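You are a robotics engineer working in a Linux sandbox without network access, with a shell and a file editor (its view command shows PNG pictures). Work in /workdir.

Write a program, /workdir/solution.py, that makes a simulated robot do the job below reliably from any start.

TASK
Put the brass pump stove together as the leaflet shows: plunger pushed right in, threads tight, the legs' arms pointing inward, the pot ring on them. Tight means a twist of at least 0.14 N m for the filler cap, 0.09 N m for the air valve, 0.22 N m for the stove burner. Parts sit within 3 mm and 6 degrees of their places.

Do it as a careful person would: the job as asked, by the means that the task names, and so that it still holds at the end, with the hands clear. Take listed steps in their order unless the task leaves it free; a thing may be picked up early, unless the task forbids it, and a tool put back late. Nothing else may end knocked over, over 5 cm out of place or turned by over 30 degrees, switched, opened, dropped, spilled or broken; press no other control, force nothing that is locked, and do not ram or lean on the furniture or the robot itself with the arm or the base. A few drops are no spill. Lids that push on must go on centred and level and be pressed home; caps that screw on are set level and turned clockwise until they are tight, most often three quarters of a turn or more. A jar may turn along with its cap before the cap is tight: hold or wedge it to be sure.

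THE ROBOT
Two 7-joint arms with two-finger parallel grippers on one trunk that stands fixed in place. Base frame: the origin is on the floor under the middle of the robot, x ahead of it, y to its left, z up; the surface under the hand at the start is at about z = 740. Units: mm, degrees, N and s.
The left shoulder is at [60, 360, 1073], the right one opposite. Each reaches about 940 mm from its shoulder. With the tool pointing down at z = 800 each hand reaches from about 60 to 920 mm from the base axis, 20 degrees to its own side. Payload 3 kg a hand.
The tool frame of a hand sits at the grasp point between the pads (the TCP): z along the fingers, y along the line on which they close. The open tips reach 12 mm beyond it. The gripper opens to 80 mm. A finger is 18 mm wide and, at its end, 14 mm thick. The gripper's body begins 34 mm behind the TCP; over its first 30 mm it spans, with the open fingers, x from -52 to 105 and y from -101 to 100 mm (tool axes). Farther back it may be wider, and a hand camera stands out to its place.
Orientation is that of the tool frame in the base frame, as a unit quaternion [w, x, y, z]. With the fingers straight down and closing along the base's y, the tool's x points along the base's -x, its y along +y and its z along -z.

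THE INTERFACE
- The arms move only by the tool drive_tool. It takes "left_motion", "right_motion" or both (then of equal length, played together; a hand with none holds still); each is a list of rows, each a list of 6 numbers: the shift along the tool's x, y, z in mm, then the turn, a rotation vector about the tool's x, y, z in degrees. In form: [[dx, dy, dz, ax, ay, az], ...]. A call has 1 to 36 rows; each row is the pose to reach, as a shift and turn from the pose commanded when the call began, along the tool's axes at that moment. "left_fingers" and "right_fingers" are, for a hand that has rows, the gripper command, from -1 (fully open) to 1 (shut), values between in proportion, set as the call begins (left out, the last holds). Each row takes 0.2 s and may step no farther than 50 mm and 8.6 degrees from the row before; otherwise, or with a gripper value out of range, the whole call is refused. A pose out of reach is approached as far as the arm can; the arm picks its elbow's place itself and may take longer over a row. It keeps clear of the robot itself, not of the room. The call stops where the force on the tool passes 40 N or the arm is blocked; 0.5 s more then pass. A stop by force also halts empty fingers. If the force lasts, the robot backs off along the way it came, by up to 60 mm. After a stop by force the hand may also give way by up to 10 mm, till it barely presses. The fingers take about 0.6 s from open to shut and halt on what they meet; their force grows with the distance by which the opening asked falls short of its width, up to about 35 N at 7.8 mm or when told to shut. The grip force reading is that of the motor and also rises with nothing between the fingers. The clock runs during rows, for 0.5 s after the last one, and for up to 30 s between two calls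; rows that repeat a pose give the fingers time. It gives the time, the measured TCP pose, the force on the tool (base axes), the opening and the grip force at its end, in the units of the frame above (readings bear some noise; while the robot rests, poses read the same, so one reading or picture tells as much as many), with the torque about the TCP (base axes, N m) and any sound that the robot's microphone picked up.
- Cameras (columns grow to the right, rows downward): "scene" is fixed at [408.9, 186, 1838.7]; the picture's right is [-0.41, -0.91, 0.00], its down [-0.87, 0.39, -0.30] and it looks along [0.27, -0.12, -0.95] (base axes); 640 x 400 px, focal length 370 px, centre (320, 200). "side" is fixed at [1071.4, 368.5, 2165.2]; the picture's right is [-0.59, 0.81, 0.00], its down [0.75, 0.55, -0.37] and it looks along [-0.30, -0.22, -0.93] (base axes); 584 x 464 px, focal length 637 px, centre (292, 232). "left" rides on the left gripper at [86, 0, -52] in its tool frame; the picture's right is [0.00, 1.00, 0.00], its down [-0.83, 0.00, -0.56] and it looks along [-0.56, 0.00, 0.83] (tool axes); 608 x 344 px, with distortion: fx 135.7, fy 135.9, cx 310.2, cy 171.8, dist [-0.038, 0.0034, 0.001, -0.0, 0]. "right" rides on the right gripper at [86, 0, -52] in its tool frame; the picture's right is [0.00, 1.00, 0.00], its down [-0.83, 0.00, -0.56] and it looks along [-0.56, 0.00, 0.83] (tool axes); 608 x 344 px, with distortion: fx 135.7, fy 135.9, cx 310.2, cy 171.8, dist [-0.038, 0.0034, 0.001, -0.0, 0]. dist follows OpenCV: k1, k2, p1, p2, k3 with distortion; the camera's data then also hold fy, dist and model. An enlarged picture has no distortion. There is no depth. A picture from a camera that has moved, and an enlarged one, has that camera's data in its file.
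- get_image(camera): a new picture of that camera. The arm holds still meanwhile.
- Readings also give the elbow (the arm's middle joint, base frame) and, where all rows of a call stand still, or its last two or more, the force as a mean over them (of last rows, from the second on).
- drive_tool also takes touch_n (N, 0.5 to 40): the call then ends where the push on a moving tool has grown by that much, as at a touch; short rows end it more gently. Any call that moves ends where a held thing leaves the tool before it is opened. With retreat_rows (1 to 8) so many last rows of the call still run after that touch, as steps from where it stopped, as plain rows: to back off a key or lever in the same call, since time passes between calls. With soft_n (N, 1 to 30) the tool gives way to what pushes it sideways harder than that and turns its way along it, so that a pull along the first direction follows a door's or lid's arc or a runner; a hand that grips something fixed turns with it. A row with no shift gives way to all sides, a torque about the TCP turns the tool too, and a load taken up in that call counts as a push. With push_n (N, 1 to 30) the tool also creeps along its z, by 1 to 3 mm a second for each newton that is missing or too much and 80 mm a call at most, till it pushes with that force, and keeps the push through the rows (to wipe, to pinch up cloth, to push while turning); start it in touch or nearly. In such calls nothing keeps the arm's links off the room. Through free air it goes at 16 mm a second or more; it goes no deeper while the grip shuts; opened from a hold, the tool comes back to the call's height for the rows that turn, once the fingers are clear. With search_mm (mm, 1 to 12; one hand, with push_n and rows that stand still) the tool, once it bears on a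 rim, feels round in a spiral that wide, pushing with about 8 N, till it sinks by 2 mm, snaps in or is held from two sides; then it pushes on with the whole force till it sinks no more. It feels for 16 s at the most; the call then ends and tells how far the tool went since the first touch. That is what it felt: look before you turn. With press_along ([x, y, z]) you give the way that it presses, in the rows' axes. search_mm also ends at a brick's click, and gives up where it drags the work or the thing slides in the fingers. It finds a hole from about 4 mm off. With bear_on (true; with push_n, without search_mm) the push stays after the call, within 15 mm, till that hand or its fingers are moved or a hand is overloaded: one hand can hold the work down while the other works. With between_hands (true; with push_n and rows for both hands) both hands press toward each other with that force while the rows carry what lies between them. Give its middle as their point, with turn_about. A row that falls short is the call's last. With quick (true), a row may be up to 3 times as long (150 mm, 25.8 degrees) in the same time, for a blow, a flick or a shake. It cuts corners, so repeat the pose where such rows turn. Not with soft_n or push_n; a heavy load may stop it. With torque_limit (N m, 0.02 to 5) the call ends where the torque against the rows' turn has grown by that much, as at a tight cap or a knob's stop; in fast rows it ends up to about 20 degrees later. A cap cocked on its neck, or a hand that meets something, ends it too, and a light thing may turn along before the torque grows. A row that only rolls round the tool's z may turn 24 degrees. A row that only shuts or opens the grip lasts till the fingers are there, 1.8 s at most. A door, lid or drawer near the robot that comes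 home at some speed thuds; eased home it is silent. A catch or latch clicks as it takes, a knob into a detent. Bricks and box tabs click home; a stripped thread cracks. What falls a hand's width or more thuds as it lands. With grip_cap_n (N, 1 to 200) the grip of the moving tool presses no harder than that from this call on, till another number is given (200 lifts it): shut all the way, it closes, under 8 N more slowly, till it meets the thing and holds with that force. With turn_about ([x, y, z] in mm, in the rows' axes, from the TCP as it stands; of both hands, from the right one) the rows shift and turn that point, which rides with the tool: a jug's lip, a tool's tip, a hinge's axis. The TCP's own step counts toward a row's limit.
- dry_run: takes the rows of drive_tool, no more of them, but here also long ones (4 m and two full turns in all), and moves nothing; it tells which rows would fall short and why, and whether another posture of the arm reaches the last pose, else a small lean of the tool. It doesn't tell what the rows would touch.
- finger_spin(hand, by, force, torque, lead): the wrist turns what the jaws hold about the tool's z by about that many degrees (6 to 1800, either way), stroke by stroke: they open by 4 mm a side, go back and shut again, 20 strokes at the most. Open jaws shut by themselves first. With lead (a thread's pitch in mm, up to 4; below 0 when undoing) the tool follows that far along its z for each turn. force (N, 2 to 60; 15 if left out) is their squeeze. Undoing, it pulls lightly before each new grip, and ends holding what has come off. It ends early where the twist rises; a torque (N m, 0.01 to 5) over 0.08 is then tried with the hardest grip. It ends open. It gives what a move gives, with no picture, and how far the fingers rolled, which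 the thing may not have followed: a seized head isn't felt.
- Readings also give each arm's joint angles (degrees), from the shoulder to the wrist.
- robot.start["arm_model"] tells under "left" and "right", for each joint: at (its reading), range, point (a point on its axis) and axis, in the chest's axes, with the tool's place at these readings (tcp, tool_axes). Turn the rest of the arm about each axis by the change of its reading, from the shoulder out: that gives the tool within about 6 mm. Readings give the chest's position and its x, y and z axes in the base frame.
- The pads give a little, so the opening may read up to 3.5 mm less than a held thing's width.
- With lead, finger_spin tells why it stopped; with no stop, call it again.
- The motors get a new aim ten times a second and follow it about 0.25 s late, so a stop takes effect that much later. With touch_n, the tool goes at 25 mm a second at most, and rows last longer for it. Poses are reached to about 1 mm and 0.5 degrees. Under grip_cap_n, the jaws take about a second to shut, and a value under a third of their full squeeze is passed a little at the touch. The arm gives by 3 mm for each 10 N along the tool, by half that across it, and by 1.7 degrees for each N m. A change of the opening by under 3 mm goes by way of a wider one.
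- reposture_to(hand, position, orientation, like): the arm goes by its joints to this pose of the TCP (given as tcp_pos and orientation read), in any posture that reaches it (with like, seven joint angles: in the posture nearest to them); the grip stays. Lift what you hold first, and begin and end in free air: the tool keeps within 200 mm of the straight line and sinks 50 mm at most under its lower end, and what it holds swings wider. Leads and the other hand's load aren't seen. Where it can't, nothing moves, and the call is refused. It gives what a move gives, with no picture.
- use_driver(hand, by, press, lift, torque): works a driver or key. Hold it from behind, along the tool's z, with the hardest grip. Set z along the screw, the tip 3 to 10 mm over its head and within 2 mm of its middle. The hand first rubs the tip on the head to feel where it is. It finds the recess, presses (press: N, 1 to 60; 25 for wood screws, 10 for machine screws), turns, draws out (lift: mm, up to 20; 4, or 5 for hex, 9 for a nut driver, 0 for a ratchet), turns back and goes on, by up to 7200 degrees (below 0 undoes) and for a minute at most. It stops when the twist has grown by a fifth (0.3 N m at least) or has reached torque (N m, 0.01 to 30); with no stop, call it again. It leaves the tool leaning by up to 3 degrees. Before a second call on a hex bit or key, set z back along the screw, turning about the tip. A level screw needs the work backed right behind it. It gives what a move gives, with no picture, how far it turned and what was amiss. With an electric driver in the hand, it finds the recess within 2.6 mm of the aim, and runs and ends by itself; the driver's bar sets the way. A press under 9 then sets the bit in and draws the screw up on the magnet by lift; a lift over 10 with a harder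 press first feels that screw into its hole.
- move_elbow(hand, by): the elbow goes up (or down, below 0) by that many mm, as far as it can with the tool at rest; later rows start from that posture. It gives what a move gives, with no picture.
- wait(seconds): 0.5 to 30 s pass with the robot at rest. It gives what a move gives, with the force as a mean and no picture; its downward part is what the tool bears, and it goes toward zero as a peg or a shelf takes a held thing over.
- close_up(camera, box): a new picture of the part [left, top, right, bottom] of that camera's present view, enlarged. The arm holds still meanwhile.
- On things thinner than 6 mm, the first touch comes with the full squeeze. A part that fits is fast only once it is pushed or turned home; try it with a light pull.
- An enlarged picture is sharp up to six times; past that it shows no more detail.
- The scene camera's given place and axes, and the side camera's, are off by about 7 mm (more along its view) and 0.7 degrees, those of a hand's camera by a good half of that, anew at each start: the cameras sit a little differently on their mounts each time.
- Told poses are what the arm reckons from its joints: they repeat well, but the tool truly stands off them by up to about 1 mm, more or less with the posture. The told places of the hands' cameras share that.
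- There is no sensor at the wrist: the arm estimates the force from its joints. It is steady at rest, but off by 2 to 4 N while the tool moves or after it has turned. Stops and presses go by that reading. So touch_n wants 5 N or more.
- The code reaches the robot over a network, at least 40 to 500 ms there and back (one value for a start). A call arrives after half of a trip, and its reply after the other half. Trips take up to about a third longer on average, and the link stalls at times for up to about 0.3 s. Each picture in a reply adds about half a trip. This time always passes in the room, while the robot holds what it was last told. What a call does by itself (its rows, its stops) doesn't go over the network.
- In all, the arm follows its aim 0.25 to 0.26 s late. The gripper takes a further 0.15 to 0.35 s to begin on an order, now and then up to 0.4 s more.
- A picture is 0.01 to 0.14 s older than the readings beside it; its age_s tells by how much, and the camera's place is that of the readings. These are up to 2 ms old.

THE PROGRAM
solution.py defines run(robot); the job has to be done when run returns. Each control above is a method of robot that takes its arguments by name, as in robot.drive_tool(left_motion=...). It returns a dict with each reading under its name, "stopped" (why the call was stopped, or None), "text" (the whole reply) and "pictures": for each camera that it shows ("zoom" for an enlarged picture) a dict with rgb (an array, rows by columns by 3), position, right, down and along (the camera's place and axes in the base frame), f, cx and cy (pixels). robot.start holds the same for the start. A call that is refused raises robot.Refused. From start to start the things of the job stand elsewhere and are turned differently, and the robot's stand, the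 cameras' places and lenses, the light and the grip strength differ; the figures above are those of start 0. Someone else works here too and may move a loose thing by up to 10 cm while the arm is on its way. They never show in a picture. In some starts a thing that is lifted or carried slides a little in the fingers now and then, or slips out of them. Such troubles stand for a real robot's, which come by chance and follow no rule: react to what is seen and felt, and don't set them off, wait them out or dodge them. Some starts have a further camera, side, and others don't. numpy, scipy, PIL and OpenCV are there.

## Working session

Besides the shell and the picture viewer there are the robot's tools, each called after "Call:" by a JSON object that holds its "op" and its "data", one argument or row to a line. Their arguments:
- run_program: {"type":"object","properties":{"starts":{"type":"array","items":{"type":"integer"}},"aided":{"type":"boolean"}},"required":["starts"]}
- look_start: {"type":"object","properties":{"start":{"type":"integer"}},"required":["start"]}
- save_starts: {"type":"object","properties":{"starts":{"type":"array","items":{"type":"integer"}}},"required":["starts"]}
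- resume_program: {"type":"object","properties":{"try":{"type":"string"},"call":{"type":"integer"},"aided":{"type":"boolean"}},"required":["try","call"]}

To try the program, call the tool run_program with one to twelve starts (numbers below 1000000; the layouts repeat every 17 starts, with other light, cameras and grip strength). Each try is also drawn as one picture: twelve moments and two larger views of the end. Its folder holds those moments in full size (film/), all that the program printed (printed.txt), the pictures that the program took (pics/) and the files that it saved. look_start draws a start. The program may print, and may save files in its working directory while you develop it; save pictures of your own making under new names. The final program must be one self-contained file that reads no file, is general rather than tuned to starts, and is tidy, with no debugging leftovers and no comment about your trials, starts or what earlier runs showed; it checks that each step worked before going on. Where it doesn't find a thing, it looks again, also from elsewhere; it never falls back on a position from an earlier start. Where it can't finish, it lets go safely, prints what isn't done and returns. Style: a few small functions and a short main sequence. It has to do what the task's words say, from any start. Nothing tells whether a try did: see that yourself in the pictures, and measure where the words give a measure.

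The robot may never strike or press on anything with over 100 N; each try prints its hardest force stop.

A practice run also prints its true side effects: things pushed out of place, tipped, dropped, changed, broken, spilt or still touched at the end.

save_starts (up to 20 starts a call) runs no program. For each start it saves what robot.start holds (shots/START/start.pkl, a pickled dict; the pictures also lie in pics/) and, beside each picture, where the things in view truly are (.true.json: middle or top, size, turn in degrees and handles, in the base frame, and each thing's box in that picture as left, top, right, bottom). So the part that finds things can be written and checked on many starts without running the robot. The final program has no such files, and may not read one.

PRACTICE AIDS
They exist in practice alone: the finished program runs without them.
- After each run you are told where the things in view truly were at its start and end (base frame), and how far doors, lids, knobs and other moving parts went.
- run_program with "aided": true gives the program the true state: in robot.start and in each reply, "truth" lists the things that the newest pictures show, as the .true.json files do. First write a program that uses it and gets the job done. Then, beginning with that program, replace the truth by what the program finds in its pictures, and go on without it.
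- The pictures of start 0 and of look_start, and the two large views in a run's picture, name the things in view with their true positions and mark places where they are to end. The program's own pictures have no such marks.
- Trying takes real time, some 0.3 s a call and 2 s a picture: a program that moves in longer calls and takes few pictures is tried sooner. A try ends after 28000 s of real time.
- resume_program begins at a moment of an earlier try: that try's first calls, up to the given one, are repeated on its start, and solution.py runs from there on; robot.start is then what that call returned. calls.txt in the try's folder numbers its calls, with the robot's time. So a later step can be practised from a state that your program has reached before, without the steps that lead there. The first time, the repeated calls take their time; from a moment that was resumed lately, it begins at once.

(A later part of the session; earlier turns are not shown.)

```bash
cd /workdir; cat src/i_look.py src/j_handle.py
```

```text
# ---------------------------------------------------------------- looking

STATIONS = [(550, 110, -12, 0), (710, 130, -10, 12), (720, 350, 8, 12), (550, 360, 10, 0)]
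OTHER_STATIONS = [(630, 20, 0, 5), (740, 40, -20, 16), (780, 240, 0, 15), (620, 250, 0, 0), (640, 390, 0, 5)]
ON_BURNER_BOARD = {PLUNGER: shift(-94, 39.5, 33) @ turn(x=90),
                   **{leg: at @ shift(0.5, 0, 12) @ turn(y=-2) for leg, at in zip(LEGS, HOLDERS)}}


def station(arm, x, y, yaw, lean):
    """The tool's pose that puts its camera high over a place on its own side."""
    return upright(x, arm.sign * y, TABLE + 340, arm.sign * yaw) @ turn(y=-lean) @ shift(*-MOUNT[:3, 3])


def survey(robot):
    """Looks over the table with both hands and calibrates their cameras. Gives the room and the wide shots."""
    arms, wide, far, fingers = [Arm(robot, "left"), Arm(robot, "right")], [], [], {}
    for arm, other in (arms, arms[::-1]):
        arm.other = other
        other.glide(other.home, 45)
        for place in STATIONS:
            arm.glide(station(arm, *place), 45)
            wide.append((arm, arm.panorama()))
            far.append((arm, Shot(arm.enlarge((310, 202), 220), arm.pose @ arm.mount)))
        fingers[arm] = arm.enlarge((310, 236), 180)
    calibrate(wide + far, fingers)
    shots = [shot for _, shot in wide]
    return Room(arms, shots), shots


def viewpoints(room, arm, thing):
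    """Two poses from which the hand's camera sees the thing well and from different sides."""
    obstacles, boxes, found = Obstacles(room, arm), hand_boxes(0, 80, 20), []
    for offset in product((-220, -150, -80, -10), (-150, -80, 0, 80, 150), (150, 210, 280)):
        eye = thing.middle + offset + UP * thing.shape.radius / 2
        pose = upright(*eye) @ shift(*-MOUNT[:3, 3])
        if offset[0] > -offset[2] and all(obstacles.admit(shift(z=z) @ pose, boxes) for z in (0, -20)):
            hidden = sum(shape.hides(apply(inv(at), thing.points), apply(inv(at), eye)).mean()
                         for shape, at in screens_near(thing, thing.pose))
            found.append((np.linalg.norm(offset) / 60 + 3 * arm.posture(pose).strain + 8 * hidden, unit(offset), pose))
    if len(found) < 2:
        raise Trouble(f"there is no view of the {thing.name}")
    pair = min(combinations(found, 2), key=lambda p: p[0][0] + p[1][0] + max(50 - angle(p[0][1], p[1][1]), 0) / 6)
    return sorted((pose for *_, pose in pair), key=lambda pose: distance(pose[:3, 3], arm.pose[:3, 3]))


def likeliest(thing, pose, shots, reach):
    """The best fit of a thing near a pose, lying that way or any other."""
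    step, middle = 1.2 + thing.shape.radius / 50, apply(pose, thing.shape.middle)
    fits = best_fits(thing, [shift(z=z) @ pose for z in (0, -4, 4, -8, 8)], shots, reach, step, 1)
    for tilt in thing.tilts + thing.leanings:
        fits += best_fits(thing, resting_poses(thing, middle, tilt), shots, reach, step, 2)
    return max(fits, key=lambda fit: fit.merit, default=Fit(pose, 0, 0))


def inspect(room, thing):
    """Looks closely from two sides at where the thing should be, and notes how it lies if it is there."""
    arm, shots = min(room.arms, key=lambda arm: (bool(arm.load), distance(arm.shoulder, thing.middle))), []
    reach = 16 + thing.shape.radius / 8
    arm.open_wide()
    for pose in viewpoints(room, arm, thing):
        travel(room, arm, pose)
        shots.append(arm.shoot(thing.points, reach + 8))
    best = likeliest(thing, thing.pose, shots, reach)
    if distance(apply(best.pose, thing.shape.middle), thing.middle) > 8:
        best = likeliest(thing, best.pose, shots, reach)
    screens = screens_near(thing, best.pose)
    singly = [refine(thing.shape, best.pose, [shot], FREE, (0.5,), screens) for shot in shots]
    thing.in_doubt = best.share < 0.42 or any(fit.share < 0.22 and fit.length > best.length / 4 for fit in singly)
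    if not thing.in_doubt:
        thing.move_to(settled(thing, best.pose))
    return not thing.in_doubt


def locate(room, thing, shots):
    """Inspects the likeliest places in wide shots till the thing is found."""
    before, thing.pose, tried = thing.pose, None, []
    for fit in candidates(room, thing, shots):
        middle = apply(fit.pose, thing.shape.middle)
        fresh = all(distance(middle, other) > 12 for other in tried)
        if fit.share > 0.3 and len(tried) < 3 and fresh and room.from_edge([middle]) > 4:
            thing.pose = before
            thing.move_to(fit.pose)
            if inspect(room, thing):
                return True
            before, thing.pose, tried = thing.pose, None, [*tried, middle]
    thing.pose = before
    return False


def search(room, thing):
    """Looks for a thing from one station after another, beginning near where it last was."""
    last = np.array([700, 0, TABLE]) if thing.pose is None else thing.middle
    for places in (STATIONS, OTHER_STATIONS):
        views, shots = [(arm, station(arm, *place)) for arm in room.arms if not arm.load for place in places], []
        views = [(arm, pose) for arm, pose in views if Obstacles(room, arm).admit(pose, hand_boxes(0, 80, 10))]
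        for arm, pose in sorted(views, key=lambda view: distance(view[1][:3, 3], last)):
            arm.open_wide()
            travel(room, arm, pose)
            shots.append(arm.panorama())
            if len(shots) in (3, len(views)) and locate(room, thing, shots):
                return
    raise Trouble(f"the {thing.name} is nowhere to be seen")


def refind(room, thing):
    if thing.pose is None or not inspect(room, thing):
        search(room, thing)


def find_all(room, shots):
    """Finds the boards, what their holders carry, and then all that is loose."""
    for thing in THINGS:
        thing.pose, thing.riders, thing.misses, thing.in_doubt = None, (), (), True
    find_boards(room, shots)
    for thing, at in ON_BURNER_BOARD.items() if BURNER_BOARD in known() else ():
        pose, leans = BURNER_BOARD.pose @ at, 3 * (thing in LEGS)
        fit = refine(thing.shape, pose, nearest_shots(shots, pose[:3, 3], 4), np.diag([3, 3, 0, leans, leans, 3]),
                     (4, 3, 2, 1, 0.7, 0.5))
        thing.pose, thing.in_doubt = (fit.pose, False) if fit.share > 0.25 else (None, True)
    for thing in 2 * [TANK, POT_RING, RING, DISH, BURNER, SPREADER, CAP, VALVE] + [PLUNGER, *LEGS]:
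        if thing.pose is None:
            locate(room, thing, shots)
    for thing in THINGS:
        if thing.pose is None:
            with suppress(Trouble):
                search(room, thing)


def track(thing, shot, pivot, axes, slides, freedom):
    """Corrects the pose of a thing that may have turned about one of the axes and slid a little along two ways."""
    screens, stride = screens_near(thing, thing.pose), np.degrees(3.5 / thing.shape.radius)
    turns = [EYE, *(about(pivot, turn(*k * stride * axis)) for axis in axes for k in range(-6, 7) if k)]
    rough = max((sweep(thing.shape, motion @ thing.pose, [shot], 10, 1.25, screens, slides) for motion in turns),
                key=lambda fit: fit.share)
    stay, jump = (refine(thing.shape, pose, [shot], freedom, screens=screens) for pose in (thing.pose, rough.pose))
    way = distance(*(apply(fit.pose, thing.shape.middle) for fit in (stay, jump)))
    fit = jump if jump.share > stay.share + min(0.02 + 0.02 * way, 0.12) else stay
    if fit.share < 0.28:
        raise Trouble(f"the {thing.name} is not where it was thought to be")
    thing.move_to(fit.pose)


def sight(arm, thing):
    """Corrects the pose of a thing at rest, or in the other hand, by one picture."""
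    shot = arm.shoot(thing.points)
    if thing is arm.other.load:
        track(thing, shot, thing.middle, [arm.other.pose[:3, 1]], shot.pose[:3, :2].T, 2 * np.eye(6))
        arm.other.hold = inv(arm.other.pose) @ thing.pose
    else:
        track(thing, shot, thing.middle, [UP] * bool(thing.period), AXES[:2], FLAT)


def sight_load(arm):
    """Corrects how the load sits in the hand: it may have sunk in the fingers or swung between them."""
    shot, across = arm.shoot(arm.load.points), arm.pose[:3, 1]
    axes = [across, UP] if arm.load is POT_RING else [across]
    freedom = block_diag([0.6 * cross(across, UP), 2 * across, 3 * UP], [*1.5 * AXES, 4 * across])
    track(arm.load, shot, (arm.pose @ PADS)[:3, 3], axes, np.array([across, UP]), freedom)
    arm.hold = inv(arm.pose) @ arm.load.pose


# ---------------------------------------------------------------- handling


def holder(room, thing):
    return next((arm for arm in room.arms if arm.load is thing), None)


def take(room, thing, grasp):
    """Brings the hand to the thing, looks once more, and shuts the fingers on it."""
    arm, planned, thing.in_doubt = grasp.arm, thing.middle, True
    arm.set_fingers(grasp.opening)
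    travel(room, arm, thing.pose @ grasp.at @ shift(z=-STAND_OFF))
    sight(arm, thing)
    if distance(thing.middle, planned) > 4 and thing is not arm.other.load:
        raise Trouble(f"the {thing.name} has moved")
    pose = thing.pose @ grasp.at
    near, thing.misses = pose @ shift(z=-28), (*thing.misses, pose)
    arm.follow(arm.line(arm.pose, near, 5) + arm.line(near, pose, 4), touch_n=14)
    if distance(arm.pose[:3, 3], pose[:3, 3]) > 3:
        raise Trouble(f"the fingers met something beside the {thing.name}")
    arm.set_fingers(0)
    if abs(arm.width - grasp.width) > min(3.5, grasp.width / 2):
        arm.set_fingers(grasp.opening)
        raise Trouble(f"the fingers missed the {thing.name}")
    if thing is arm.other.load:
        let_go(arm.other)
    thing.misses = ()
    arm.load, arm.hold, arm.held_width = thing, inv(arm.pose) @ thing.pose @ turn(z=grasp.skew), arm.width


def pick_up(room, thing, grasp):
    take(room, thing, grasp)
    if grasp.arm.glide(shift(z=STAND_OFF) @ grasp.arm.pose, 6):
        raise Trouble(f"the {thing.name} does not come free")


def let_go(arm):
    arm.load = None
    arm.set_fingers(arm.width + 12)
    arm.glide(arm.pose @ shift(z=-STAND_OFF))


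def easiest(room, arm, goals):
    """The easiest of the goals for the load as it is held, or None."""
    grasp = Grasp(arm, inv(arm.hold), arm.width, 0)
    return best_goal(grasp, arm.load, goals, Obstacles(room, arm, arm.load), 0)[1]


def carry(room, arm, goals):
    """Brings the load over the easiest of the goals, and tells which that is."""
    if not (goal := easiest(room, arm, goals)):
        raise Trouble(f"the {arm.load.name} cannot be brought anywhere as it is held")
    travel(room, arm, goal.hover() @ inv(arm.hold))
    return goal


def lower(arm, goal, rest=0):
    """Moves the load toward the goal, past light touches, till it bears. Tells how many mm it stays short of it."""
    start, short = goal.short_by(goal.way) @ inv(arm.hold), goal.way
    arm.glide(start, 5, touch_n=15)
    for _ in range(4):
        end = start @ shift(*(rest - 3 - short) * arm.hold[:3, :3] @ goal.axis)
        touched = arm.follow([start, start] + arm.line(start, end, 1.5), touch_n=7)
        start, before, short = arm.pose, short, (inv(goal.pose) @ arm.load.pose)[:3, 3] @ goal.axis
        if not (touched and rest + 1 < short < before - 1.5):
            break
    return short


def set_down(room, arm, goals):
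    thing, goal = arm.load, carry(room, arm, goals)
    sight_load(arm)
    lower(arm, goal)
    let_go(arm)
    refind(room, thing)


def widened(points, by):
    return (thin(points, 20)[:, None] + by * np.c_[polygon(8), np.zeros(8)]).reshape(-1, 3)


def stove_zone(pose):
    """Points all over the room that the work on a tank at that pose needs."""
    return widened(apply(pose, np.r_[TANK.shape.shell, np.outer(range(120, 281, 20), [1, 0, 0])]), 45)


def free_spots(room, thing, shunned):
    """For each arm a few level, roomy spots away from the shunned points, with their costs."""
    spots, radius = CELLS[::4, ::4].reshape(-1, 3), thing.shape.radius
    floors = np.array([floor_under(spots + [*(radius + 10) * side, 0]) for side in polygon(12)])
    points = np.concatenate([shunned, *(other.points for other in known(thing, *BOARDS)),
                             *(board.points[board.points[:, 2] > TABLE + 14] for board in known(TANK, *PARTS))])
    space = np.minimum(cKDTree(points[:, :2]).query(spots[:, :2])[0] - 20, room.from_edge(spots) - 10) - radius
    for arm in room.arms:
        far = (distance(spots[:, :2], arm.shoulder[:2]) - 700).clip(0)
        cost = 60 / space.clip(1, 60) + (far / 50) ** 2 + distance(spots, thing.middle) / 200
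        cost += (150 - np.abs(spots[:, 1:2] - room.walls).min(1)).clip(0) / 30
        cost[(space < 5) | (np.ptp(floors, axis=0) > 0)] = np.inf
        yield from (([*spots[k, :2], floors[0, k]], cost[k]) for k in np.argsort(cost)[:24:8] if cost[k] < 30)


def free_goals(room, thing, shunned, cost=0):
    """Goals on free spots, with the thing upright or, at a price, in another way that it lies still."""
    stances = [(turn(x=tilt) @ turn(z=spin) @ shift(*-thing.shape.middle), cost + 9 * bool(tilt))
               for tilt in thing.tilts for spin in range(0, 360, (thing.period or 30) if tilt % 180 else 360)]
    return [Goal(shift(*spot - lowest * UP) @ turn(z=yaw) @ lying, 6, price + own, lying[2, :3])
            for (spot, own), (lying, price) in product(free_spots(room, thing, shunned), stances)
            for lowest, yaw in product([apply(lying, thing.shape.skin)[:, 2].min()], range(0, 360, 45))]


MEETINGS = [Goal(shift(x, 0, TABLE + z) @ turn(x=side) @ turn(z=spin), 0, 12 + z / 100 - x / 100)
            for x, z, side, spin in product((640, 590), (270, 340), (90, -90), ANY_SIDE)]


def stopovers(room, thing):
    """Goals at which the thing can be passed to the other hand, and goals at which it can be set down."""
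    spots = free_goals(room, thing, stove_zone(TANK.pose), 30 if thing in (VALVE, PLUNGER, *LEGS) else 8)
    return MEETINGS * int(thing.pose[2, 2] < -0.2), spots


def fetch(room, thing, goals):
    """Gives an arm that holds the thing so that it can reach one of the goals.

    Where no single grasp will do, the thing is first set down in a better place or passed to the other hand.
    """
    for _ in range(7):
        arm, (meetings, spots) = holder(room, thing), stopovers(room, thing)
        if not arm and (grasp := plan(room, thing, goals + meetings + spots * (thing in loose_parts()))):
            pick_up(room, thing, grasp)
        elif not arm:
            make_way(room, thing, goals)
        elif (goal := easiest(room, arm, goals + meetings + spots)) in goals:
            return arm
        elif goal in meetings and carry(room, arm, [goal]) and (grasp := plan(room, thing, goals)):
            pick_up(room, thing, grasp)
        else:
            set_down(room, arm, spots)
    raise Trouble(f"no hand can get a good hold of the {thing.name}")


def put_away(room, arm):
    """Lowers the load onto a free spot till it touches, however it hangs in the hand, and lets go."""
    thing, hover = arm.load, shift(z=2 * arm.load.shape.radius + 20)
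    places = [(cost, upright(x, y, z + 13)) for (x, y, z), cost in free_spots(room, thing, stove_zone(TANK.pose))]
    if not places:
        raise Trouble(f"there is no free spot for the {thing.name}")
    _, pose = min(places, key=lambda place: place[0] + awkwardness(arm, hover @ place[1]))
    travel(room, arm, hover @ pose)
    arm.glide(pose, 3, touch_n=7)
    let_go(arm)
    thing.move_to(fallen(thing))


def move(room, thing, goals):
    set_down(room, fetch(room, thing, goals), goals)


def on_board(board):
    return [part for part in known(TANK, *TANK.riders, *BOARDS) if part.points[:, 2].min() > TABLE + 8
            and BOARD.contains(apply(inv(board.pose), [part.middle]) * [1, 1, 0] + UP)[0]]


def drag(room, thing, grasp, path):
    """Slides a thing over the table, through the poses of the path."""
    take(room, thing, grasp)
    grasp.arm.follow([thing.pose @ inv(path[0]) @ pose @ inv(grasp.arm.hold) for pose in path], touch_n=25)
    let_go(grasp.arm)
    refind(room, thing)


def drag_board(room, pose):
    """Slides the burner board to a pose by one of the plunger's empty cradles."""
    board = BURNER_BOARD
    board.riders = on_board(board)
    if not (grasp := plan(room, board, [Goal(pose, 0)])):
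        raise Trouble("the burner board cannot be taken hold of")
    drag(room, board, grasp, [board.pose @ as_pose(k / 30 * as_row(inv(board.pose) @ pose)) for k in range(31)])
    board.riders = ()


def would_free(room, thing, goals, other, pose):
    """The grasp for the thing if the other one stood at that pose, or None."""
    stood = other.pose
    other.move_to(pose)
    grasp = plan(room, thing, sum(stopovers(room, thing), goals))
    other.move_to(stood)
    return grasp


def board_aside(room, thing, goals):
    """Slides the burner board to a free place nearby where it leaves room to take the thing. Tells whether it could."""
    board = BURNER_BOARD
    board.riders = on_board(board)
    others = cKDTree(np.concatenate([other.points for other in known(board, *board.riders)]))
    slack, found = min(others.query(board.points)[0].min() - 4, 10), []
    for way in sorted(product(range(-60, 1, 30), range(-180, 181, 30), [0]), key=np.linalg.norm)[1:]:
        swept = np.concatenate([board.points + share * np.array(way) for share in (0.3, 0.6, 1)])
        pose = shift(*way) @ board.pose
        if (len(found) < 3 and others.query(swept)[0].min() > slack and room.from_edge(swept).min() > 10
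                and plan(room, board, [Goal(pose, 0)]) and (grasp := would_free(room, thing, goals, board, pose))):
            found.append((grasp.cost, pose))
    board.riders = ()
    if found:
        room.board_home = board.pose if room.board_home is None else room.board_home
        drag_board(room, min(found, key=lambda pair: pair[0])[1])
    return bool(found)


def tank_aside(room, thing, goals):
    """Tows the tank to where it leaves room to take the thing. Tells whether it could."""
    def cost(pose):
        gained = distance(pose[:3, 3], thing.middle) - distance(TANK.pose[:3, 3], thing.middle)
        return tank_cost(room, pose) - min(gained, 60) / 20

    return (plan(room, thing, sum(stopovers(room, thing), goals), TANK, *TANK.riders)
            and tow_tank(room, cost, 60, lambda pose: would_free(room, thing, goals, TANK, pose)))


def make_way(room, thing, goals):
    """Moves aside what keeps the hands from the thing or from its place."""
    wanted = np.r_[thing.points, apply(goals[0].hover(), thing.shape.shell)]
    gaps = {other: distance(wanted, other.middle).min() - other.shape.radius
            for other in known(thing, TANK, *TANK.riders, PLUNGER, *LEGS, *BOARDS)}
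    for other in sorted(gaps, key=gaps.get):
        if gaps[other] < 130 and plan(room, thing, sum(stopovers(room, thing), goals), other):
            return move(room, other, free_goals(room, other, np.r_[widened(wanted, 60), stove_zone(TANK.pose)]))
    if not (PLUNGER in TANK.riders and board_aside(room, thing, goals) or tank_aside(room, thing, goals)):
        raise Trouble(f"no hand can get at the {thing.name}")


# ---------------------------------------------------------------- a good place for the tank


def loose_parts():
    return known(TANK, *TANK.riders, PLUNGER, POT_RING, *LEGS, *BOARDS)


def in_the_way(pose):
    """The loose parts that a tank at that pose would stand on or hem in, the tallest first."""
    def near(part, along_tube, gap):
        return distance(part.points[:, :2], apply(pose, (along_tube, 0, 0))[:2]).min() < gap

    return sorted((part for part in loose_parts() if near(part, 0, 112 if part.pose[2, 2] > 0.99 else 135)
                   or near(part, 100, 35) or part is BURNER and near(part, 160, 110)), key=lambda part: -part.middle[2])


def tank_cost(room, pose):
    """How awkward the job is with the tank at a pose."""
    left, right = (arm.shoulder[:2] for arm in room.arms)
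    sockets = apply(pose, [at[:3, 3] for at in SOCKETS])
    far = np.array([distance(apply(pose, NECK[:3, 3])[:2], left) - 700, *distance(pose[:2, 3], [left, right]) - 720,
                    distance(sockets[:, :2], right).max() - 755, apply(pose, (200, 0, 0))[1] - 40,
                    600 - distance(apply(pose, (200, 0, 0))[:2], right)])
    return ((far.clip(0) / 45) ** 2).sum() + (wrap(heading(pose[:3, 0]) + 105) / 45) ** 4


def stands_free(room, obstacles, pose, margin):
    points = apply(pose, TANK.shape.shell)
    return room.from_edge(points[points[:, 2] < TABLE + 15]).min() > 18 and obstacles.clear_of(points, margin)


def tank_place(room, stuck):
    """The best pose for the tank, which may be the one that it has."""
    fixed = Obstacles(room, room.arms[1], TANK, *TANK.riders, *loose_parts(), alone=True)

    def cost(pose):
        clearing = sum(30 if part in stuck else 6 if part is VALVE or part.pose[2, 2] < 0.5 else 2.5
                       for part in in_the_way(pose))
        return tank_cost(room, pose) + clearing + 2 * (pose is not TANK.pose)

    poses = [shift(x, y, TABLE) @ turn(z=yaw)
             for x, y, yaw in product(range(640, 841, 20), range(-120, 141, 20), range(-180, -29, 15))]
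    for pose in sorted([*poses, TANK.pose], key=cost):
        pushes = (pose @ upright(x, 0, 43, 180) for x in (120, 160, 200))
        if ((pose is TANK.pose or stands_free(room, fixed, pose, 14))
                and all(fixed.let_in(push, hand_boxes(20, 34, 10)) for push in pushes)):
            return pose
    raise Trouble("there is no place to work on the tank")


def tow_paths(grip):
    """The ways that the tank goes of its own accord when led by a grip: it swings about its far side, and trails."""
    out = unit(grip.at[:3, 3] * [1, 1, 0])
    for swing, pull in product(range(-120, 121, 10), range(0, 201, 20)):
        path = [TANK.pose @ about(-90 * out, turn(z=yaw)) for yaw in np.linspace(0, swing, abs(swing) // 3 + 1)]
        yield path + [path[-1] @ shift(*way * out) for way in range(10, pull + 1, 10)]


def tow_tank(room, cost, limit, helps=lambda pose: True):
    """Leads the tank by its pump tube or a socket to the cheapest pose that helps. Tells whether there was a way."""
    obstacles = {arm: Obstacles(room, arm, TANK, *TANK.riders) for arm in room.arms}
    tows = [(grip, path) for grip in TANK.grips for path in tow_paths(grip) if len(path) > 1 and cost(path[-1]) < limit]
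    for grip, path in sorted(tows, key=lambda tow: cost(tow[1][-1])):
        free = all(stands_free(room, obstacles[room.arms[0]], path[k], min(2 * k, 14)) for k in range(len(path))[:0:-2])
        grasp = free and plan(room, replace(TANK, grips=[grip]), [Goal(path[-1], 0)], TANK)
        if (grasp and all(obstacles[grasp.arm].admit(pose @ grasp.at, hand_boxes(0, grip.width, 6)) for pose in path)
                and helps(path[-1])):
            drag(room, TANK, grasp, path)
            return True
    return False


def place_tank(room, tank):
    """Stands the tank where both hands can work on it, having moved aside what lies there."""
    def off(pose):
        return distance(pose[:3, 3], goal[:3, 3]) + 2.5 * angle(pose[:3, 0], goal[:3, 0])

    stuck = []
    for _ in range(16):
        goal = tank_place(room, stuck)
        blocking = [part for part in in_the_way(goal) if part not in stuck]
        if not blocking and goal is not tank.pose:
            if tow_tank(room, off, off(tank.pose) - 8):
                stuck = []
                continue
            blocking = [part for part in loose_parts() if part not in stuck and distance(part.middle, tank.middle) < 190]
        if goal is tank.pose or not blocking:
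            return
        spots = free_goals(room, blocking[0], np.r_[stove_zone(goal), stove_zone(tank.pose)])
        if plan(room, blocking[0], spots) or tank_aside(room, blocking[0], spots):
            move(room, blocking[0], spots)
        else:
            stuck.append(blocking[0])
```

```bash
cd /workdir; cat src/k_job.py; cat dev/harness.py dev/build.py dev/off.py
```

```text
# ---------------------------------------------------------------- putting the stove together


def seat_goals(part):
    return [Goal(TANK.pose @ part.seat @ turn(z=spin), part.entry + 5) for spin in part.spins]


def seat_error(part):
    """How far a part stands off its seat: along its axis, across it, and in degrees."""
    off = inv(TANK.pose @ part.seat) @ part.pose
    spin = 0 if part.spins == ANY_SIDE else np.abs(wrap(heading(off[:3, 0]) - np.array(part.spins))).min()
    return off[2, 3], np.hypot(*off[:2, 3]), max(angle(off[:3, 2], UP), spin)


def thread_length(part):
    return part.thread.turns * part.thread.lead if part.thread else 0


def insert(room, arm):
    """Sets the held part on its seat or thread, feeling for the opening where it meets a rim."""
    part, rest = arm.load, thread_length(arm.load)
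    for _ in range(3):
        if part is PLUNGER:
            travel(room, arm, TANK.pose @ upright(30, 0, 190, 180))
            sight(arm, TANK)
        goal = carry(room, arm, seat_goals(part))
        seat = inv(TANK.pose) @ goal.pose
        sight_load(arm)
        if part is not PLUNGER:
            sight(arm, TANK)
        goal.pose = TANK.pose @ seat
        short = lower(arm, goal, rest)
        if short > rest + 2:
            arm.drive(np.zeros((3, 6)), push_n=7, search_mm=4, press_along=(-arm.hold[:3, 2]).tolist())
            short = seat_error(part)[0]
        if part.thread:
            part.thread.to_go = 360 * part.thread.turns
        # A thread may have caught, and would lift the tank if the part were drawn back.
        if part.thread or short < 4:
            return let_go(arm)
        arm.glide(arm.pose @ shift(*(goal.way - short) * arm.hold[:3, 2]), 4)
    raise Trouble(f"the {part.name} does not go into its place")


def free_yaws(room, arm, part):
    """The cost, and the lowest and highest yaw, of the longest free swing of the hand about a part on its thread."""
    obstacles, grip = Obstacles(room, arm, part), part.grips[0]
    point = apply(TANK.pose @ part.seat @ grip.at @ PADS, UP)
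    posture, boxes = arm.posture(upright(*point)), hand_boxes(grip.width, part.thread.opening, 2)
    yaws = np.arange(-140, 141, 10) - posture.roll - 45 * arm.sign
    runs, _ = ndimage.label([obstacles.admit(upright(*point, yaw), boxes) for yaw in yaws])
    if not runs.any():
        return np.inf, 0, 0
    low, high = yaws[runs == np.bincount(runs)[1:].argmax() + 1][[0, -1]]
    return 4 * posture.strain - (high - low) / 100 + distance(arm.pose[:3, 3], point) / 1000, low, high


def stroke(arm, part, degrees, bear_down):
    """Grips, turns and opens again. Tells how far the hand turned, and against what twist at the end."""
    thread, final = part.thread, part.thread.to_go < 5
    # Pushing down holds the tank; on the burner's flange it also adds to the fingers' grip.
    push = {"push_n": 12} if part is BURNER and final else {"push_n": 8} if bear_down else {}
    arm.set_fingers(0, 22 if part is VALVE else 200)
    turned = arm.roll(degrees, thread.lead, **push)
    thread.to_go -= turned
    # Only a tight valve pries the fingers apart.
    felt, held = arm.width > part.grips[0].width + 1.5 if part is VALVE else final, arm.twist
    arm.set_fingers(thread.opening)
    return turned, felt * (held - arm.twist)


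def is_tight(part, twists):
    """Whether the last twists show a tight thread. One alone is too noisy for that, unless it pried the fingers."""
    return (twists[-1] if part is VALVE else np.median(twists[-5:])) > part.thread.tight


def screw(room, part):
    """Turns a part clockwise, stroke by stroke, till it is tight."""
    thread, period = part.thread, part.period or 1
    (_, low, high), arm = min(((free_yaws(room, arm, part), arm) for arm in room.arms), key=lambda pair: pair[0])
    if high - low < period + 25:
        raise Trouble(f"there is no room to turn the {part.name}")
    thread.to_go = max(thread.to_go, 0)
    yaw, twists, stood = high - (high - heading(part.pose[:3, 0])) % period, [0] * 5, TANK.pose

    def on_part():
        rise = max(thread.to_go, 0) / 360 * thread.lead
        return upright(*apply(TANK.pose @ part.seat @ part.grips[0].at @ PADS, rise * UP), yaw)

    arm.set_fingers(thread.opening)
    travel(room, arm, shift(z=STAND_OFF) @ on_part())
    sight(arm, TANK)
    arm.glide(shift(z=22) @ on_part(), 5)
    arm.glide(on_part(), 3, touch_n=14)
    while not is_tight(part, twists) and thread.to_go > -360 * thread.turns and len(twists) < 80:
        if yaw - low < 20:
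            back = (high - yaw) // period * period
            yaw += back
            arm.roll(-back)
        sight(arm, TANK)
        arm.glide(on_part())
        turns_along = angle(TANK.pose[:3, 0], stood[:3, 0]) > 3
        turned, twist = stroke(arm, part, min(yaw - low, max(thread.to_go, 18, -thread.to_go / 5)), turns_along)
        yaw, twists = yaw - turned, [*twists, twist]
    part.pose, thread.felt_tight = shift(*(TANK.pose @ part.seat)[:3, 3]) @ turn(z=yaw), is_tight(part, twists)
    let_go(arm)


def check_seat(room, part):
    """Looks at a part on the stove, and tells how far it stands off its seat."""
    arm = min(room.arms, key=lambda arm: distance(arm.pose[:3, 3], part.middle))
    arm.open_wide()
    before = TANK.pose
    sight(arm, TANK)
    part.pose = TANK.pose @ inv(before) @ part.pose
    shot, axis = arm.shoot(part.points), (TANK.pose @ part.seat)[:3, 2]
    across = unit(cross(axis, part.middle - shot.eye))
    freedom = block_diag([0.4 * cross(across, axis), 2 * across, 3 * axis], [*3 * AXES, 10 * axis])
    track(part, shot, part.middle, [axis] * bool(part.period), np.array([across, axis]), freedom)
    return seat_error(part)


def is_near_seat(part):
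    """Whether a part is on its seat, or on the thread that leads there."""
    along, across, degrees = seat_error(part)
    if part.thread:
        return abs(along) < part.entry + 2 and across < 5 and degrees < 20
    return np.hypot(along, across) < part.play and degrees < 6


def fit_part(room, part):
    """Brings one part from wherever it lies onto its seat, tightens it, and checks how it sits."""
    if holder(room, part) or not is_near_seat(part):
        insert(room, fetch(room, part, seat_goals(part)))
        check_seat(room, part)
    if part.thread and is_near_seat(part):
        screw(room, part)
        check_seat(room, part)
    along, across, degrees = seat_error(part)
    if np.hypot(along, across) > part.play or degrees > 6:
        raise Trouble(f"the {part.name} sits {np.hypot(along, across):.1f} mm and {degrees:.0f} degrees off its place")
    TANK.riders, part.in_doubt = (*TANK.riders, part), False


def restore_board(room, board):
    """Slides the burner board back to where it stood."""
    drag_board(room, room.board_home)
    if np.abs(as_row(inv(room.board_home) @ board.pose)).max() > 15:
        raise Trouble(f"the {board.name} is not back in its place")
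    room.board_home = None


# ---------------------------------------------------------------- the whole job


def free_hands(room, kept=None):
    """Draws the hands back from whatever they were at, and gets them rid of all but the thing to be kept."""
    for arm in sorted(room.arms, key=lambda arm: bool(arm.load)):
        if arm.load in PARTS and arm.load is not kept:
            put_away(room, arm)
        elif arm.load in PARTS:
            travel(room, arm, arm.home)
        elif distance(arm.pose[:3, 3], arm.home[:3, 3]) > 20:
            let_go(arm)


def persist(room, step, thing):
    """Tries a step on a thing, looking afresh after each trouble. Tells whether it has worked in the end."""
    for attempt in range(7):
        try:
            if attempt:
                TANK.in_doubt = thing.in_doubt = True
                free_hands(room, thing if attempt % 3 else None)
            for other in (TANK, thing, *known()):
                if other.in_doubt and not holder(room, other):
                    refind(room, other)
            step(room, thing)
            return True
        except Trouble as trouble:
            print(f"Trouble: {trouble}.")
    return False


def withdraw(room):
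    """Sets down what is still held, parks the arms and tells what is not done."""
    for arm in room.arms * 2:
        with suppress(Trouble):
            free_hands(room)
            travel(room, arm, arm.home)
    for part in PARTS:
        if part not in TANK.riders:
            print(f"Not done: the {part.name} is not in its place.")
        elif part.thread and not part.thread.felt_tight:
            print(f"Not done: the {part.name} is screwed down, but was not felt to be tight.")


def run(robot):
    room, shots = survey(robot)
    find_all(room, shots)
    for part in PARTS:
        if TANK.in_doubt or tank_cost(room, TANK.pose) > 2:
            persist(room, place_tank, TANK)
        done = persist(room, fit_part, part)
        if room.board_home is not None:
            persist(room, restore_board, BURNER_BOARD)
        if not done:
            break
    withdraw(room)


# ======== dev harness
import pickle, time, sys, traceback, builtins
np.set_printoptions(suppress=True, linewidth=200, precision=1)
cv2.setNumThreads(1)
ALL = (*BOARDS, TANK, *PARTS)
TN = dict(zip(ALL, ['burner board', 'grate board', 'brass stove tank', 'filler cap', 'air valve', 'pump plunger', 'spirit dish', 'stove burner', 'flame ring', 'flame spreader'] + 3 * ['stove leg'] + ['pot ring']))
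G = globals(); TROUBLES = []
class Proxy:
    def __init__(s, robot, n):
        s.r, s.start, s.Refused, s.n, s.truth, s.last = robot, robot.start, robot.Refused, n, [], robot.start
    def __getattr__(s, name):
        def call(**k):
            s.n += 1
            if s.last.get('time_s', 0) - s.start.get('time_s', 0) > LIMIT or len(TROUBLES) > MAXT: raise SystemExit
            r = getattr(s.r, name)(**k)
            if name == 'close_up': s.truth = r.get('truth') or []
            else:
                s.last = r
                builtins.print(s.n, name, *[np.round(r[h + x]).astype(int) for h in ('left', 'right') for x in ('_tcp_pos', '_joint angles', '_elbow')], file=open('trace.txt', 'a'))
                if r.get('stopped'): log('   stop', r['stopped'][:75])
                if 'search_mm' in k: log('   search', [l[:90] for l in r['text'].split('\n') if 'first touch' in l])
                for l in r['text'].split('\n'):
                    if any(w in l for w in ('sound', 'thud', 'click', 'crack', 'heard')): log('   SOUND', l[:100])
            return r
        return call
def log(*a):
    with open('log.txt', 'a') as f: builtins.print('#%d %ds' % (P.n, P.last.get('time_s', 0)), *a, file=f)
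def print(*a):
    log('!!', *a); builtins.print(*a); TROUBLES.append(a)
def err(th):
    ts = [t for t in P.truth if t['name'] == TN[th]]
    if not ts or th.pose is None: return ''
    c = apply(th.pose, (th.shape.low + th.shape.high) / 2)
    t = min(ts, key=lambda t: distance(c, t['centre']))
    yaw = ' yaw%.1f' % ((heading(th.pose[:3, 0]) - t['yaw'] + th.period / 2) % th.period - th.period / 2) if th.period and th not in BOARDS else ''
    return 'ERR%s tilt %.0f/%d%s' % (c - t['centre'], angle(th.pose[:3, 2], UP), t['tilt'], yaw)
def overlay(shot, th, pose):
    im = (255 * (shot.rgb / 255) ** .7).astype('u1')
    pts, px, n, d, w = shot.trace(th.shape, pose, screens_near(th, pose))
    if len(px):
        _, m = shot.nearest_edges(px, n, d, max(.9, .4 * shot.scale(apply(pose, th.shape.middle))))
        for (x, y), q in zip(px.round().astype(int), m): im[y, x] = (0, 255, 0) if q > .4 else (255, 0, 255)
    return im[..., ::-1]
def keep(tag, th, shots, before, **more):
    cv2.imwrite('v%04d.jpg' % P.n, np.vstack([overlay(s, th, th.pose) for s in shots]), [1, 90])
    pickle.dump(dict(tag=tag, name=th.name, before=before, after=th.pose, poses=[t.pose for t in ALL], truth=P.truth, **more,
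                     shots=[(cv2.imencode('.png', s.rgb)[1], s.focal, s.centre, s.pose, [(sh is PALM, p) for sh, p in s.screens]) for s in shots]), open('s%04d.pkl' % P.n, 'wb'))
def hook(name, owner=None):
    def deco(g):
        f = getattr(owner, name) if owner else G[name]
        h = lambda *a, **k: g(f, *a, **k)
        setattr(owner, name, h) if owner else G.__setitem__(name, h)
    return deco
FITS, SHOTS = [], []
@hook('refine')
def _(f, *a, **k):
    r = f(*a, **k); FITS.append(r.share); return r
@hook('shoot', Arm)
def _(f, *a, **k):
    r = f(*a, **k); SHOTS[:] = SHOTS[-1:] + [r]; return r
@hook('track')
def _(f, th, shot, *a):
    before, who = th.pose, sys._getframe(2).f_code.co_name; FITS.clear()
    try: return f(th, shot, *a)
    finally:
        log('  ', who, th.name, 'sh', '/'.join('%.2f' % x for x in FITS), 'd', th.middle - apply(before, th.shape.middle), as_row(th.pose @ inv(before))[3:], err(th)); keep(who, th, [shot], before, args=a)
@hook('inspect')
def _(f, room, th):
    before = th.pose; FITS.clear(); r = f(room, th)
    log('  inspect', th.name, r, 'sh', '/'.join('%.2f' % x for x in sorted(FITS)[::-1][:3]), th.middle, 'tilt%.0f yaw%.0f' % (angle(th.pose[:3, 2], UP), heading(th.pose[:3, 0])), 'd%.0f' % distance(th.middle, apply(before, th.shape.middle)), err(th)); keep('inspect', th, SHOTS, before); return r
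@hook('take')
def _(f, room, th, g):
    log(' take', th.name, g.arm.side, lean_and_yaw(th.pose @ g.at), 'at', g.at[:3, 3], 'open%.0f cost%.1f' % (g.opening, g.cost)); f(room, th, g); log('   width', g.arm.width)
@hook('route')
def _(f, room, a, goal, step):
    R = f(room, a, goal, step); th = a.load
    if th and th.name in DROP:
        DROP.remove(th.name); k = np.random.default_rng().integers(0, max(1, min(len(R) - 3, 26)))
        a.follow(R[:k]); a.load = None; a.follow(R[k:k + 4], **{a.side + '_fingers': 1 - (a.width + 8) / 40})
        log('   DROP', th.name, k, len(R), a.pose[:3, 3]); a.set_fingers(0); a.load = th; a.glide(a.pose)
    return R
@hook('lower')
def _(f, arm, *a, **k):
    r = f(arm, *a, **k); log('   lower short %.1f' % r, lean_and_yaw(arm.pose), 'F', P.last[arm.side + '_ft_force']); return r
@hook('check_seat')
def _(f, room, th):
    r = f(room, th); log('   seat', np.array(r)); return r
@hook('stroke')
def _(f, arm, th, *a):
    r = f(arm, th, *a)
    log('   %s%.0f' % ('T' if r[1] else 't', 100 * (G['TW'] - arm.twist)))
    return r
@hook('roll', Arm)
def _(f, arm, *a, **k):
    r = f(arm, *a, **k); G['TW'] = arm.twist; return r
@hook('persist')
def _(f, room, step, th):
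    if th in TANK.riders: return True
    if step is not restore_board: log('STEP', step.__name__, th.name, 'cpu%d real%d' % (time.process_time(), time.time() - T0)); save(room)
    if STOP == th.name and step is fit_part: raise SystemExit
    return f(room, step, th)
def save(room):
    idx = lambda t: ALL.index(t) if t else None
    pickle.dump(dict(things=[(t.pose, [idx(r) for r in t.riders], t.in_doubt) for t in ALL], room={k: v for k, v in room.__dict__.items() if k != 'arms'},
                     arms=[dict({k: v for k, v in a.__dict__.items() if k not in ('robot', 'other')}, load=idx(a.load)) for a in room.arms]), open('ck%d.pkl' % P.n, 'wb'))
def restore(path):
    d = pickle.load(open(path, 'rb')); room = Room.__new__(Room); room.__dict__ = d['room']; room.arms = [Arm.__new__(Arm), Arm.__new__(Arm)]
    for t, (p, r, q) in zip(ALL, d['things']): t.pose, t.riders, t.in_doubt = p, tuple(ALL[i] for i in r), q
    for a, o, s in zip(room.arms, room.arms[::-1], d['arms']):
        a.__dict__ = dict(s, robot=P, other=o, load=None if s['load'] is None else ALL[s['load']])
    for t in TANK.riders:
        if t.thread: t.thread.felt_tight = True
    for a in room.arms: a.note(P.start); a.home = upright(570, 350 * a.sign, 1120)
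    return room
@hook('run')
def _(f, robot):
    global P, T0
    T0 = time.time(); P = Proxy(robot, RESUME[1] if RESUME else 0)
    try:
        if RESUME:
            room = restore('/workdir/runs/%s/ck%d.pkl' % RESUME); G['survey'] = lambda r: (room, []); G['find_all'] = lambda *a: None
        G['experiment'](room) if 'experiment' in G else f(P)
    except SystemExit: pass
    except Exception: print("CRASH", repr(sys.exc_info()[1]), [(x.name, x.lineno) for x in traceback.extract_tb(sys.exc_info()[2]) if x.name not in ("_", "<lambda>")][-5:])
    log('END cpu%d real%d' % (time.process_time(), time.time() - T0))
# build.py [final] | [stop=NAME] [resume=RUN:CALL] [limit=SIMSECS] [maxt=TROUBLES] [drop=NAME,NAME] [exp=FILE with experiment(room)]
import sys,glob
o=dict(a.split('=') for a in sys.argv[1:] if '=' in a)
s=''.join(open(f).read() for f in sorted(glob.glob('/workdir/src/*.py'))).rstrip('\n')+'\n'
if 'final' not in sys.argv:
    r=o.get('resume');s+='\nSTOP=%r\nRESUME=%r\n'%(o.get('stop'),r and (r.split(':')[0],int(r.split(':')[1])))+'LIMIT=%s\nMAXT=%s\nDROP=%r\n'%(o.get('limit',2000),o.get('maxt',6),o.get('drop','').split(','))+open('/workdir/dev/harness.py').read()+(open(o['exp']).read() if 'exp' in o else '')
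compile(s,'s','exec');open('/workdir/solution.py','w').write(s)
# offline helpers on recorded surveys
import sys,glob,pickle,time,json;sys.path.insert(0,'/workdir/dev');sys.path.insert(0,'/workdir')
from mont import mont
for f in sorted(glob.glob('/workdir/src/*.py')):exec(compile(open(f).read(),f,'exec'))
np.set_printoptions(suppress=True,linewidth=200,precision=2)
STARTS=(0,2,3,4,5,7,8,9,11,12,14,16)
class FakeRobot:
    def __init__(s,n):s.start=pickle.load(open(f'/workdir/shots/{n}/start.pkl','rb'))
def load(n,cache=True):
    L=pickle.load(open(f'/workdir/runs/020_start{n}/log.pkl','rb'));r=FakeRobot(n);A={s:Arm(r,s) for s in('left','right')};V=[];F={};truth={}
    for p in L:
        a=A[p['side']];a.pose,a.width=p['tool'],p['width']
        if p['tag']=='fing':F[a]=p;continue
        V.append((a,Shot(p,a.pose@MOUNT,a.screens())));V[-1][1].tag=p['tag']
        for t in p.get('truth') or []:truth[t['name'],tuple(t['centre'])]=t
    for f in glob.glob(f'/workdir/shots/{n}/pics/*.true.json'):
        j=json.load(open(f))
        for t in (j if isinstance(j,list) else j['things']):truth[t['name'],tuple(t['centre'])]=t
    fn=f'/workdir/runs/020_start{n}/mounts.pkl'
    if cache:
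        M=pickle.load(open(fn,'rb'))
        for a,s in V:s.pose=s.pose@inv(MOUNT)@M[a.side]
    else:
        calibrate(V,F);pickle.dump({s:a.mount for s,a in A.items()},open(fn,'wb'))
    return A,[s for _,s in V],list(truth.values())
def draw(shot,items,s=1,flip=True,gam=.7):
    im=cv2.resize((255*(shot.rgb/255)**gam).astype('u1'),None,fx=s,fy=s,interpolation=cv2.INTER_CUBIC)
    for k,(sh,T) in enumerate(items):
        pts,px,n,d,w=shot.trace(sh,T,items[:k]+items[k+1:])
        if len(px)==0:continue
        _,m=shot.nearest_edges(px,n,d,max(.9,.4*shot.scale(apply(T,sh.middle))))
        for u,q in zip(px,m):
            x,y=np.round((u+.5)*s-.5).astype(int);im[y,x]=(0,255,0) if q>.4 else (255,0,255)
    return im[::-1,::-1].copy() if flip else im
NAME={'brass stove tank':TANK,'pump plunger':PLUNGER,'spirit dish':DISH,'flame ring':RING,'flame spreader':SPREADER,'pot ring':POT_RING,'filler cap':CAP,'air valve':VALVE,'stove burner':BURNER,'burner board':BURNER_BOARD,'grate board':GRATE_BOARD,'stove leg':LEGS[0]}
def centre(th,P=None):return apply(th.pose if P is None else P,(th.shape.low+th.shape.high)/2)
def tpose(t):
    th=NAME[t['name']];R=turn(z=t['yaw']+90*(th in BOARDS))
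    if th is PLUNGER:R=R@turn(x=-90)
    elif th in LEGS:R=R@turn(y=-2)
    elif t['tilt']==180:R=R@turn(x=180)
    return shift(*t['centre'])@R@shift(*-centre(th,EYE))
ALL=(*BOARDS,TANK,*PARTS)
def rec(f):
    "a record of the harness: sets all poses; gives dict with thing and shots"
    d=pickle.load(open(f if f[0]=='/' else '/workdir/runs/'+f,'rb'))
    for t,p in zip(ALL,d['poses']):t.pose,t.riders=p,()
    d['thing']=[t for t in ALL if t.name==d['name']][0]
    d['shots']=[Shot(dict(rgb=cv2.imdecode(b,1),f=f,cx=c[0]+.5,cy=c[1]+.5),p,[(PALM if k else ONE_FINGER,q) for k,q in sc]) for b,f,c,p,sc in d['shots']]
    return d
def recs(pat,name=None,tag=None):
    for f in sorted(glob.glob(f'/workdir/runs/{pat}/s[0-9]*.pkl')):
        d=pickle.load(open(f,'rb'))
        if name in(None,d['name']) and tag in(None,d['tag']):yield dict(rec(f),file=f[14:])
```

```bash
cd /workdir; for f in runs/0[23]*/log.txt; do if grep -q "slipped" $f; then echo "== $f"; grep -n -B3 "slipped" $f | cut -c1-170 | grep -v "^--" | tail -16; fi; done 2>/dev/null | head -120; grep -l slipped runs/036*/printed.txt
```

```text
== runs/027_start16/log.txt
74-#312 607s    sight burner sh 0.65/0.65 d [ 0.6 -0.5  0. ] [-0.   0.   0.3] ERR[ 1.3 -0.6 -0.1] tilt 0/0
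75-#314 613s    width 39.3
76-#317 620s    stop stopped in row 12 (right hand): the held thing left the tool; the commanded
77:#317 620s !! Trouble: the burner has slipped out of the fingers.
== runs/028_start12/log.txt
17-#128 302s    sight spirit dish sh 0.69/0.69 d [-0.2 -0.3  0. ] [-0.  -0.  -0.2] ERR[ 0.6 -1.5 -0. ] tilt 0/0
18-#130 308s    width 47.1
19-#132 314s    stop stopped in row 8 (right hand): the held thing left the tool; the commanded 
20:#132 314s !! Trouble: the spirit dish has slipped out of the fingers.
91-#369 774s  take pump plunger right [ 0.   0.  90.3] at [ 0.   8.1 82.5] open38 cost19.8
92-#374 788s    sight pump plunger sh 0.60/0.60 d [ 0.6 -0.7  0. ] [-0.   0.  -0.2] ERR[ 0.  -0.7  0. ] tilt 90/90
93-#376 794s    width 20.5
94:#377 796s !! Trouble: the pump plunger has slipped out of the fingers.
== runs/028_start7/log.txt
493-#2462 3791s    sight_load leg 2 sh 0.52/0.40 d [2.7 0.1 0. ] [-0.5 -1.6 -1.2] ERR[  1.   56.9 -51.4] tilt 2/56 yaw-0.8
494-#2463 3791s    sight tank sh 0.66/0.66 d [-0.6  0.5  0. ] [-0.  -0.   0.1] ERR[-0.2  0.8  0. ] tilt 0/0 yaw0.5
495-#2465 3801s    stop stopped in row 25 (right hand): the held thing left the tool; the commanded
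496:#2465 3801s !! Trouble: the leg 2 has slipped out of the fingers.
== runs/029_start7/log.txt
29-#141 338s    sight tank sh 0.61/0.61 d [-0.2  0.1  0. ] [-0. -0. -0.] ERR[0.5 0.7 0. ] tilt 0/0 yaw0.3
30-#143 344s    width 17.8
31-#144 346s    stop stopped in row 8 (left hand): the held thing left the tool; the commanded p
32:#144 346s !! Trouble: the tank has slipped out of the fingers.
35-#155 372s    sight tank sh 0.57/0.57 d [-0.1 -0.2  0. ] [-0. -0. -0.] ERR[0.2 0.4 0. ] tilt 0/0 yaw0.0
36-#157 377s    width 17.8
37-#158 380s    stop stopped in row 8 (left hand): the held thing left the tool; the commanded p
38:#158 380s !! Trouble: the tank has slipped out of the fingers.
== runs/031_start7/log.txt
1-#165 394s  take tank left [  0.   -0.  -34.2] at [-0. -0. 97.] open33 cost0.0
2-#169 403s    sight tank sh 0.61/0.61 d [-0.3 -0.   0. ] [ 0.   0.  -0.1] ERR[ 0.9 -0.   0. ] tilt 0/0 yaw-0.3
3-#171 409s    width 17.8
4:#176 415s X [(6, -6.9, 0.0), (12, -8.4, 0.0), 'the tank has slipped out of the fingers']
6-#183 429s  take tank left [  0.   -0.  -34.2] at [-0. -0. 97.] open33 cost0.0
7-#187 439s    sight tank sh 0.60/0.60 d [-0.  -0.1  0. ] [ 0.   0.  -0.1] ERR[1.1 0.1 0. ] tilt 0/0 yaw-0.3
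8-#189 445s    width 17.8
9:#194 450s X [(6, -8.0, 0.0), (12, -7.2, 0.0), 'the tank has slipped out of the fingers']
11-#201 464s  take tank left [  0.   -0.  -33.4] at [-0. -0. 97.] open33 cost0.0
12-#205 475s    sight tank sh 0.58/0.58 d [-0.3  0.   0. ] [ 0.  0. -0.] ERR[1.  0.1 0. ] tilt 0/0 yaw-0.5
13-#207 480s    width 17.8
14:#210 484s X [(6, -9.9, 0.0), 'the tank has slipped out of the fingers']
17-#221 510s    sight tank sh 0.59/0.59 d [ 0.  -0.1  0. ] [ 0. -0. -0.] ERR[ 0.6 -0.   0. ] tilt 0/0 yaw-0.3
18-#223 516s    width 17.8
19-#232 525s    stop stopped in row 1 (left hand): the held thing left the tool; the commanded p
20:#232 525s X [(6, -9.5, 0.0), (12, -16.5, 14.0), (24, -16.9, 20.0), (36, -15.2, 8.0), 'the tank has slipped out of the fingers']
== runs/032_start7/log.txt
5-#175 417s X 14.3 -0.34 [2.9, 4.4, 1.2] ERR[-0.7 -3.5 -0.7] tilt 0/0 yaw2.6
6-#177 423s X 17.8 0.16 [2.5, -3.3, 1.3] ERR[42.2  0.9  2.4] tilt 1/2 yaw-27.7
7-#178 426s    stop stopped in row 11 (right hand): the held thing left the tool; the commanded
8:#178 426s !! CRASH Trouble('the tank has slipped out of the fingers') [('experiment', 1773), ('follow', 582), ('drive', 574)]
== runs/033_start9/log.txt
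11-#90 174s    sight spirit dish sh 0.61/0.61 d [ 0.5 -1.   0. ] [ 0.  -0.  -0.1] ERR[-0.3  0.3 -0. ] tilt 0/0
12-#92 180s    width 47.0
13-#94 189s    stop stopped in row 24 (left hand): the held thing left the tool; the commanded 
14:#94 189s !! Trouble: the spirit dish has slipped out of the fingers.
== runs/034_start12/log.txt
21-#122 322s    sight spirit dish sh 0.72/0.72 d [-0.1  0.9  0. ] [ 0.  -0.   0.5] ERR[ 0.4 -0.5 -0. ] tilt 0/0
22-#124 328s    width 47.1
23-#127 340s    stop stopped in row 14 (left hand): the held thing left the tool; the commanded 
24:#127 340s !! Trouble: the spirit dish has slipped out of the fingers.
== runs/035_start28/log.txt
176-#515 880s    width 31.0
177-#517 887s    stop stopped in row 19 (right hand): the held thing left the tool; the commanded
178-#517 887s    SOUND heard: thud
179:#517 887s !! Trouble: the flame spreader has slipped out of the fingers.
== runs/038_start18/log.txt
21-#121 199s    width 29.2
22-#124 205s    SOUND heard: thud
23-#124 205s    DROP filler cap 6 14 [598.9 170.  858.6]
24:#126 208s !! Trouble: the filler cap has slipped out of the fingers.
76-#273 411s    sight air valve sh 0.53/0.55 d [0.5 0.2 0. ] [-0.  -0.   1.7] ERR[ 1.5  0.  -0.2] tilt 0/0 yaw1.9
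77-#275 416s    width 3.5
78-#277 420s    DROP air valve 0 18 [720.7 408.  839.1]
79:#279 423s !! Trouble: the air valve has slipped out of the fingers.
== runs/038_start20/log.txt
28-#166 305s    sight filler cap sh 0.66/0.66 d [-0.  -0.6  0. ] [-0.  -0.  -1.6] ERR[-0.1  0.2 -0.8] tilt 31/30
29-#168 310s    width 29.2
30-#171 317s    DROP filler cap 15 24 [641.   99.9 896.5]
31:#173 320s !! Trouble: the filler cap has slipped out of the fingers.
== runs/038_start25/log.txt
11-#93 175s    sight burner sh 0.59/0.59 d [ 0.1 -0.3  0. ] [-0.  -0.   0.4] ERR[-0.8 -0.1 -0.1] tilt 0/0
12-#95 180s    width 38.9
13-#98 186s    DROP burner 6 24 [ 710.2 -180.7  889.2]
14:#100 189s !! Trouble: the burner has slipped out of the fingers.
32-#167 324s    width 28.7
33-#170 329s    SOUND heard: thud
34-#170 329s    DROP filler cap 4 21 [653.8 195.1 867.4]
35:#172 332s !! Trouble: the filler cap has slipped out of the fingers.
75-#288 495s    sight air valve sh 0.52/0.52 d [ 0. -1.  0.] [-0.  -0.   1.7] ERR[-0.4 -0.2 -0.2] tilt 0/0 yaw1.0
76-#290 500s    width 3.3
77-#293 506s    DROP air valve 4 16 [650.5 247.  862. ]
78:#295 508s !! Trouble: the air valve has slipped out of the fingers.
== runs/038_start27/log.txt
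17-#108 181s    width 28.8
18-#111 189s    SOUND heard: thud
19-#111 189s    DROP filler cap 13 19 [664.7  52.  867.3]
20:#113 191s !! Trouble: the filler cap has slipped out of the fingers.
runs/036_start23/printed.txt
```

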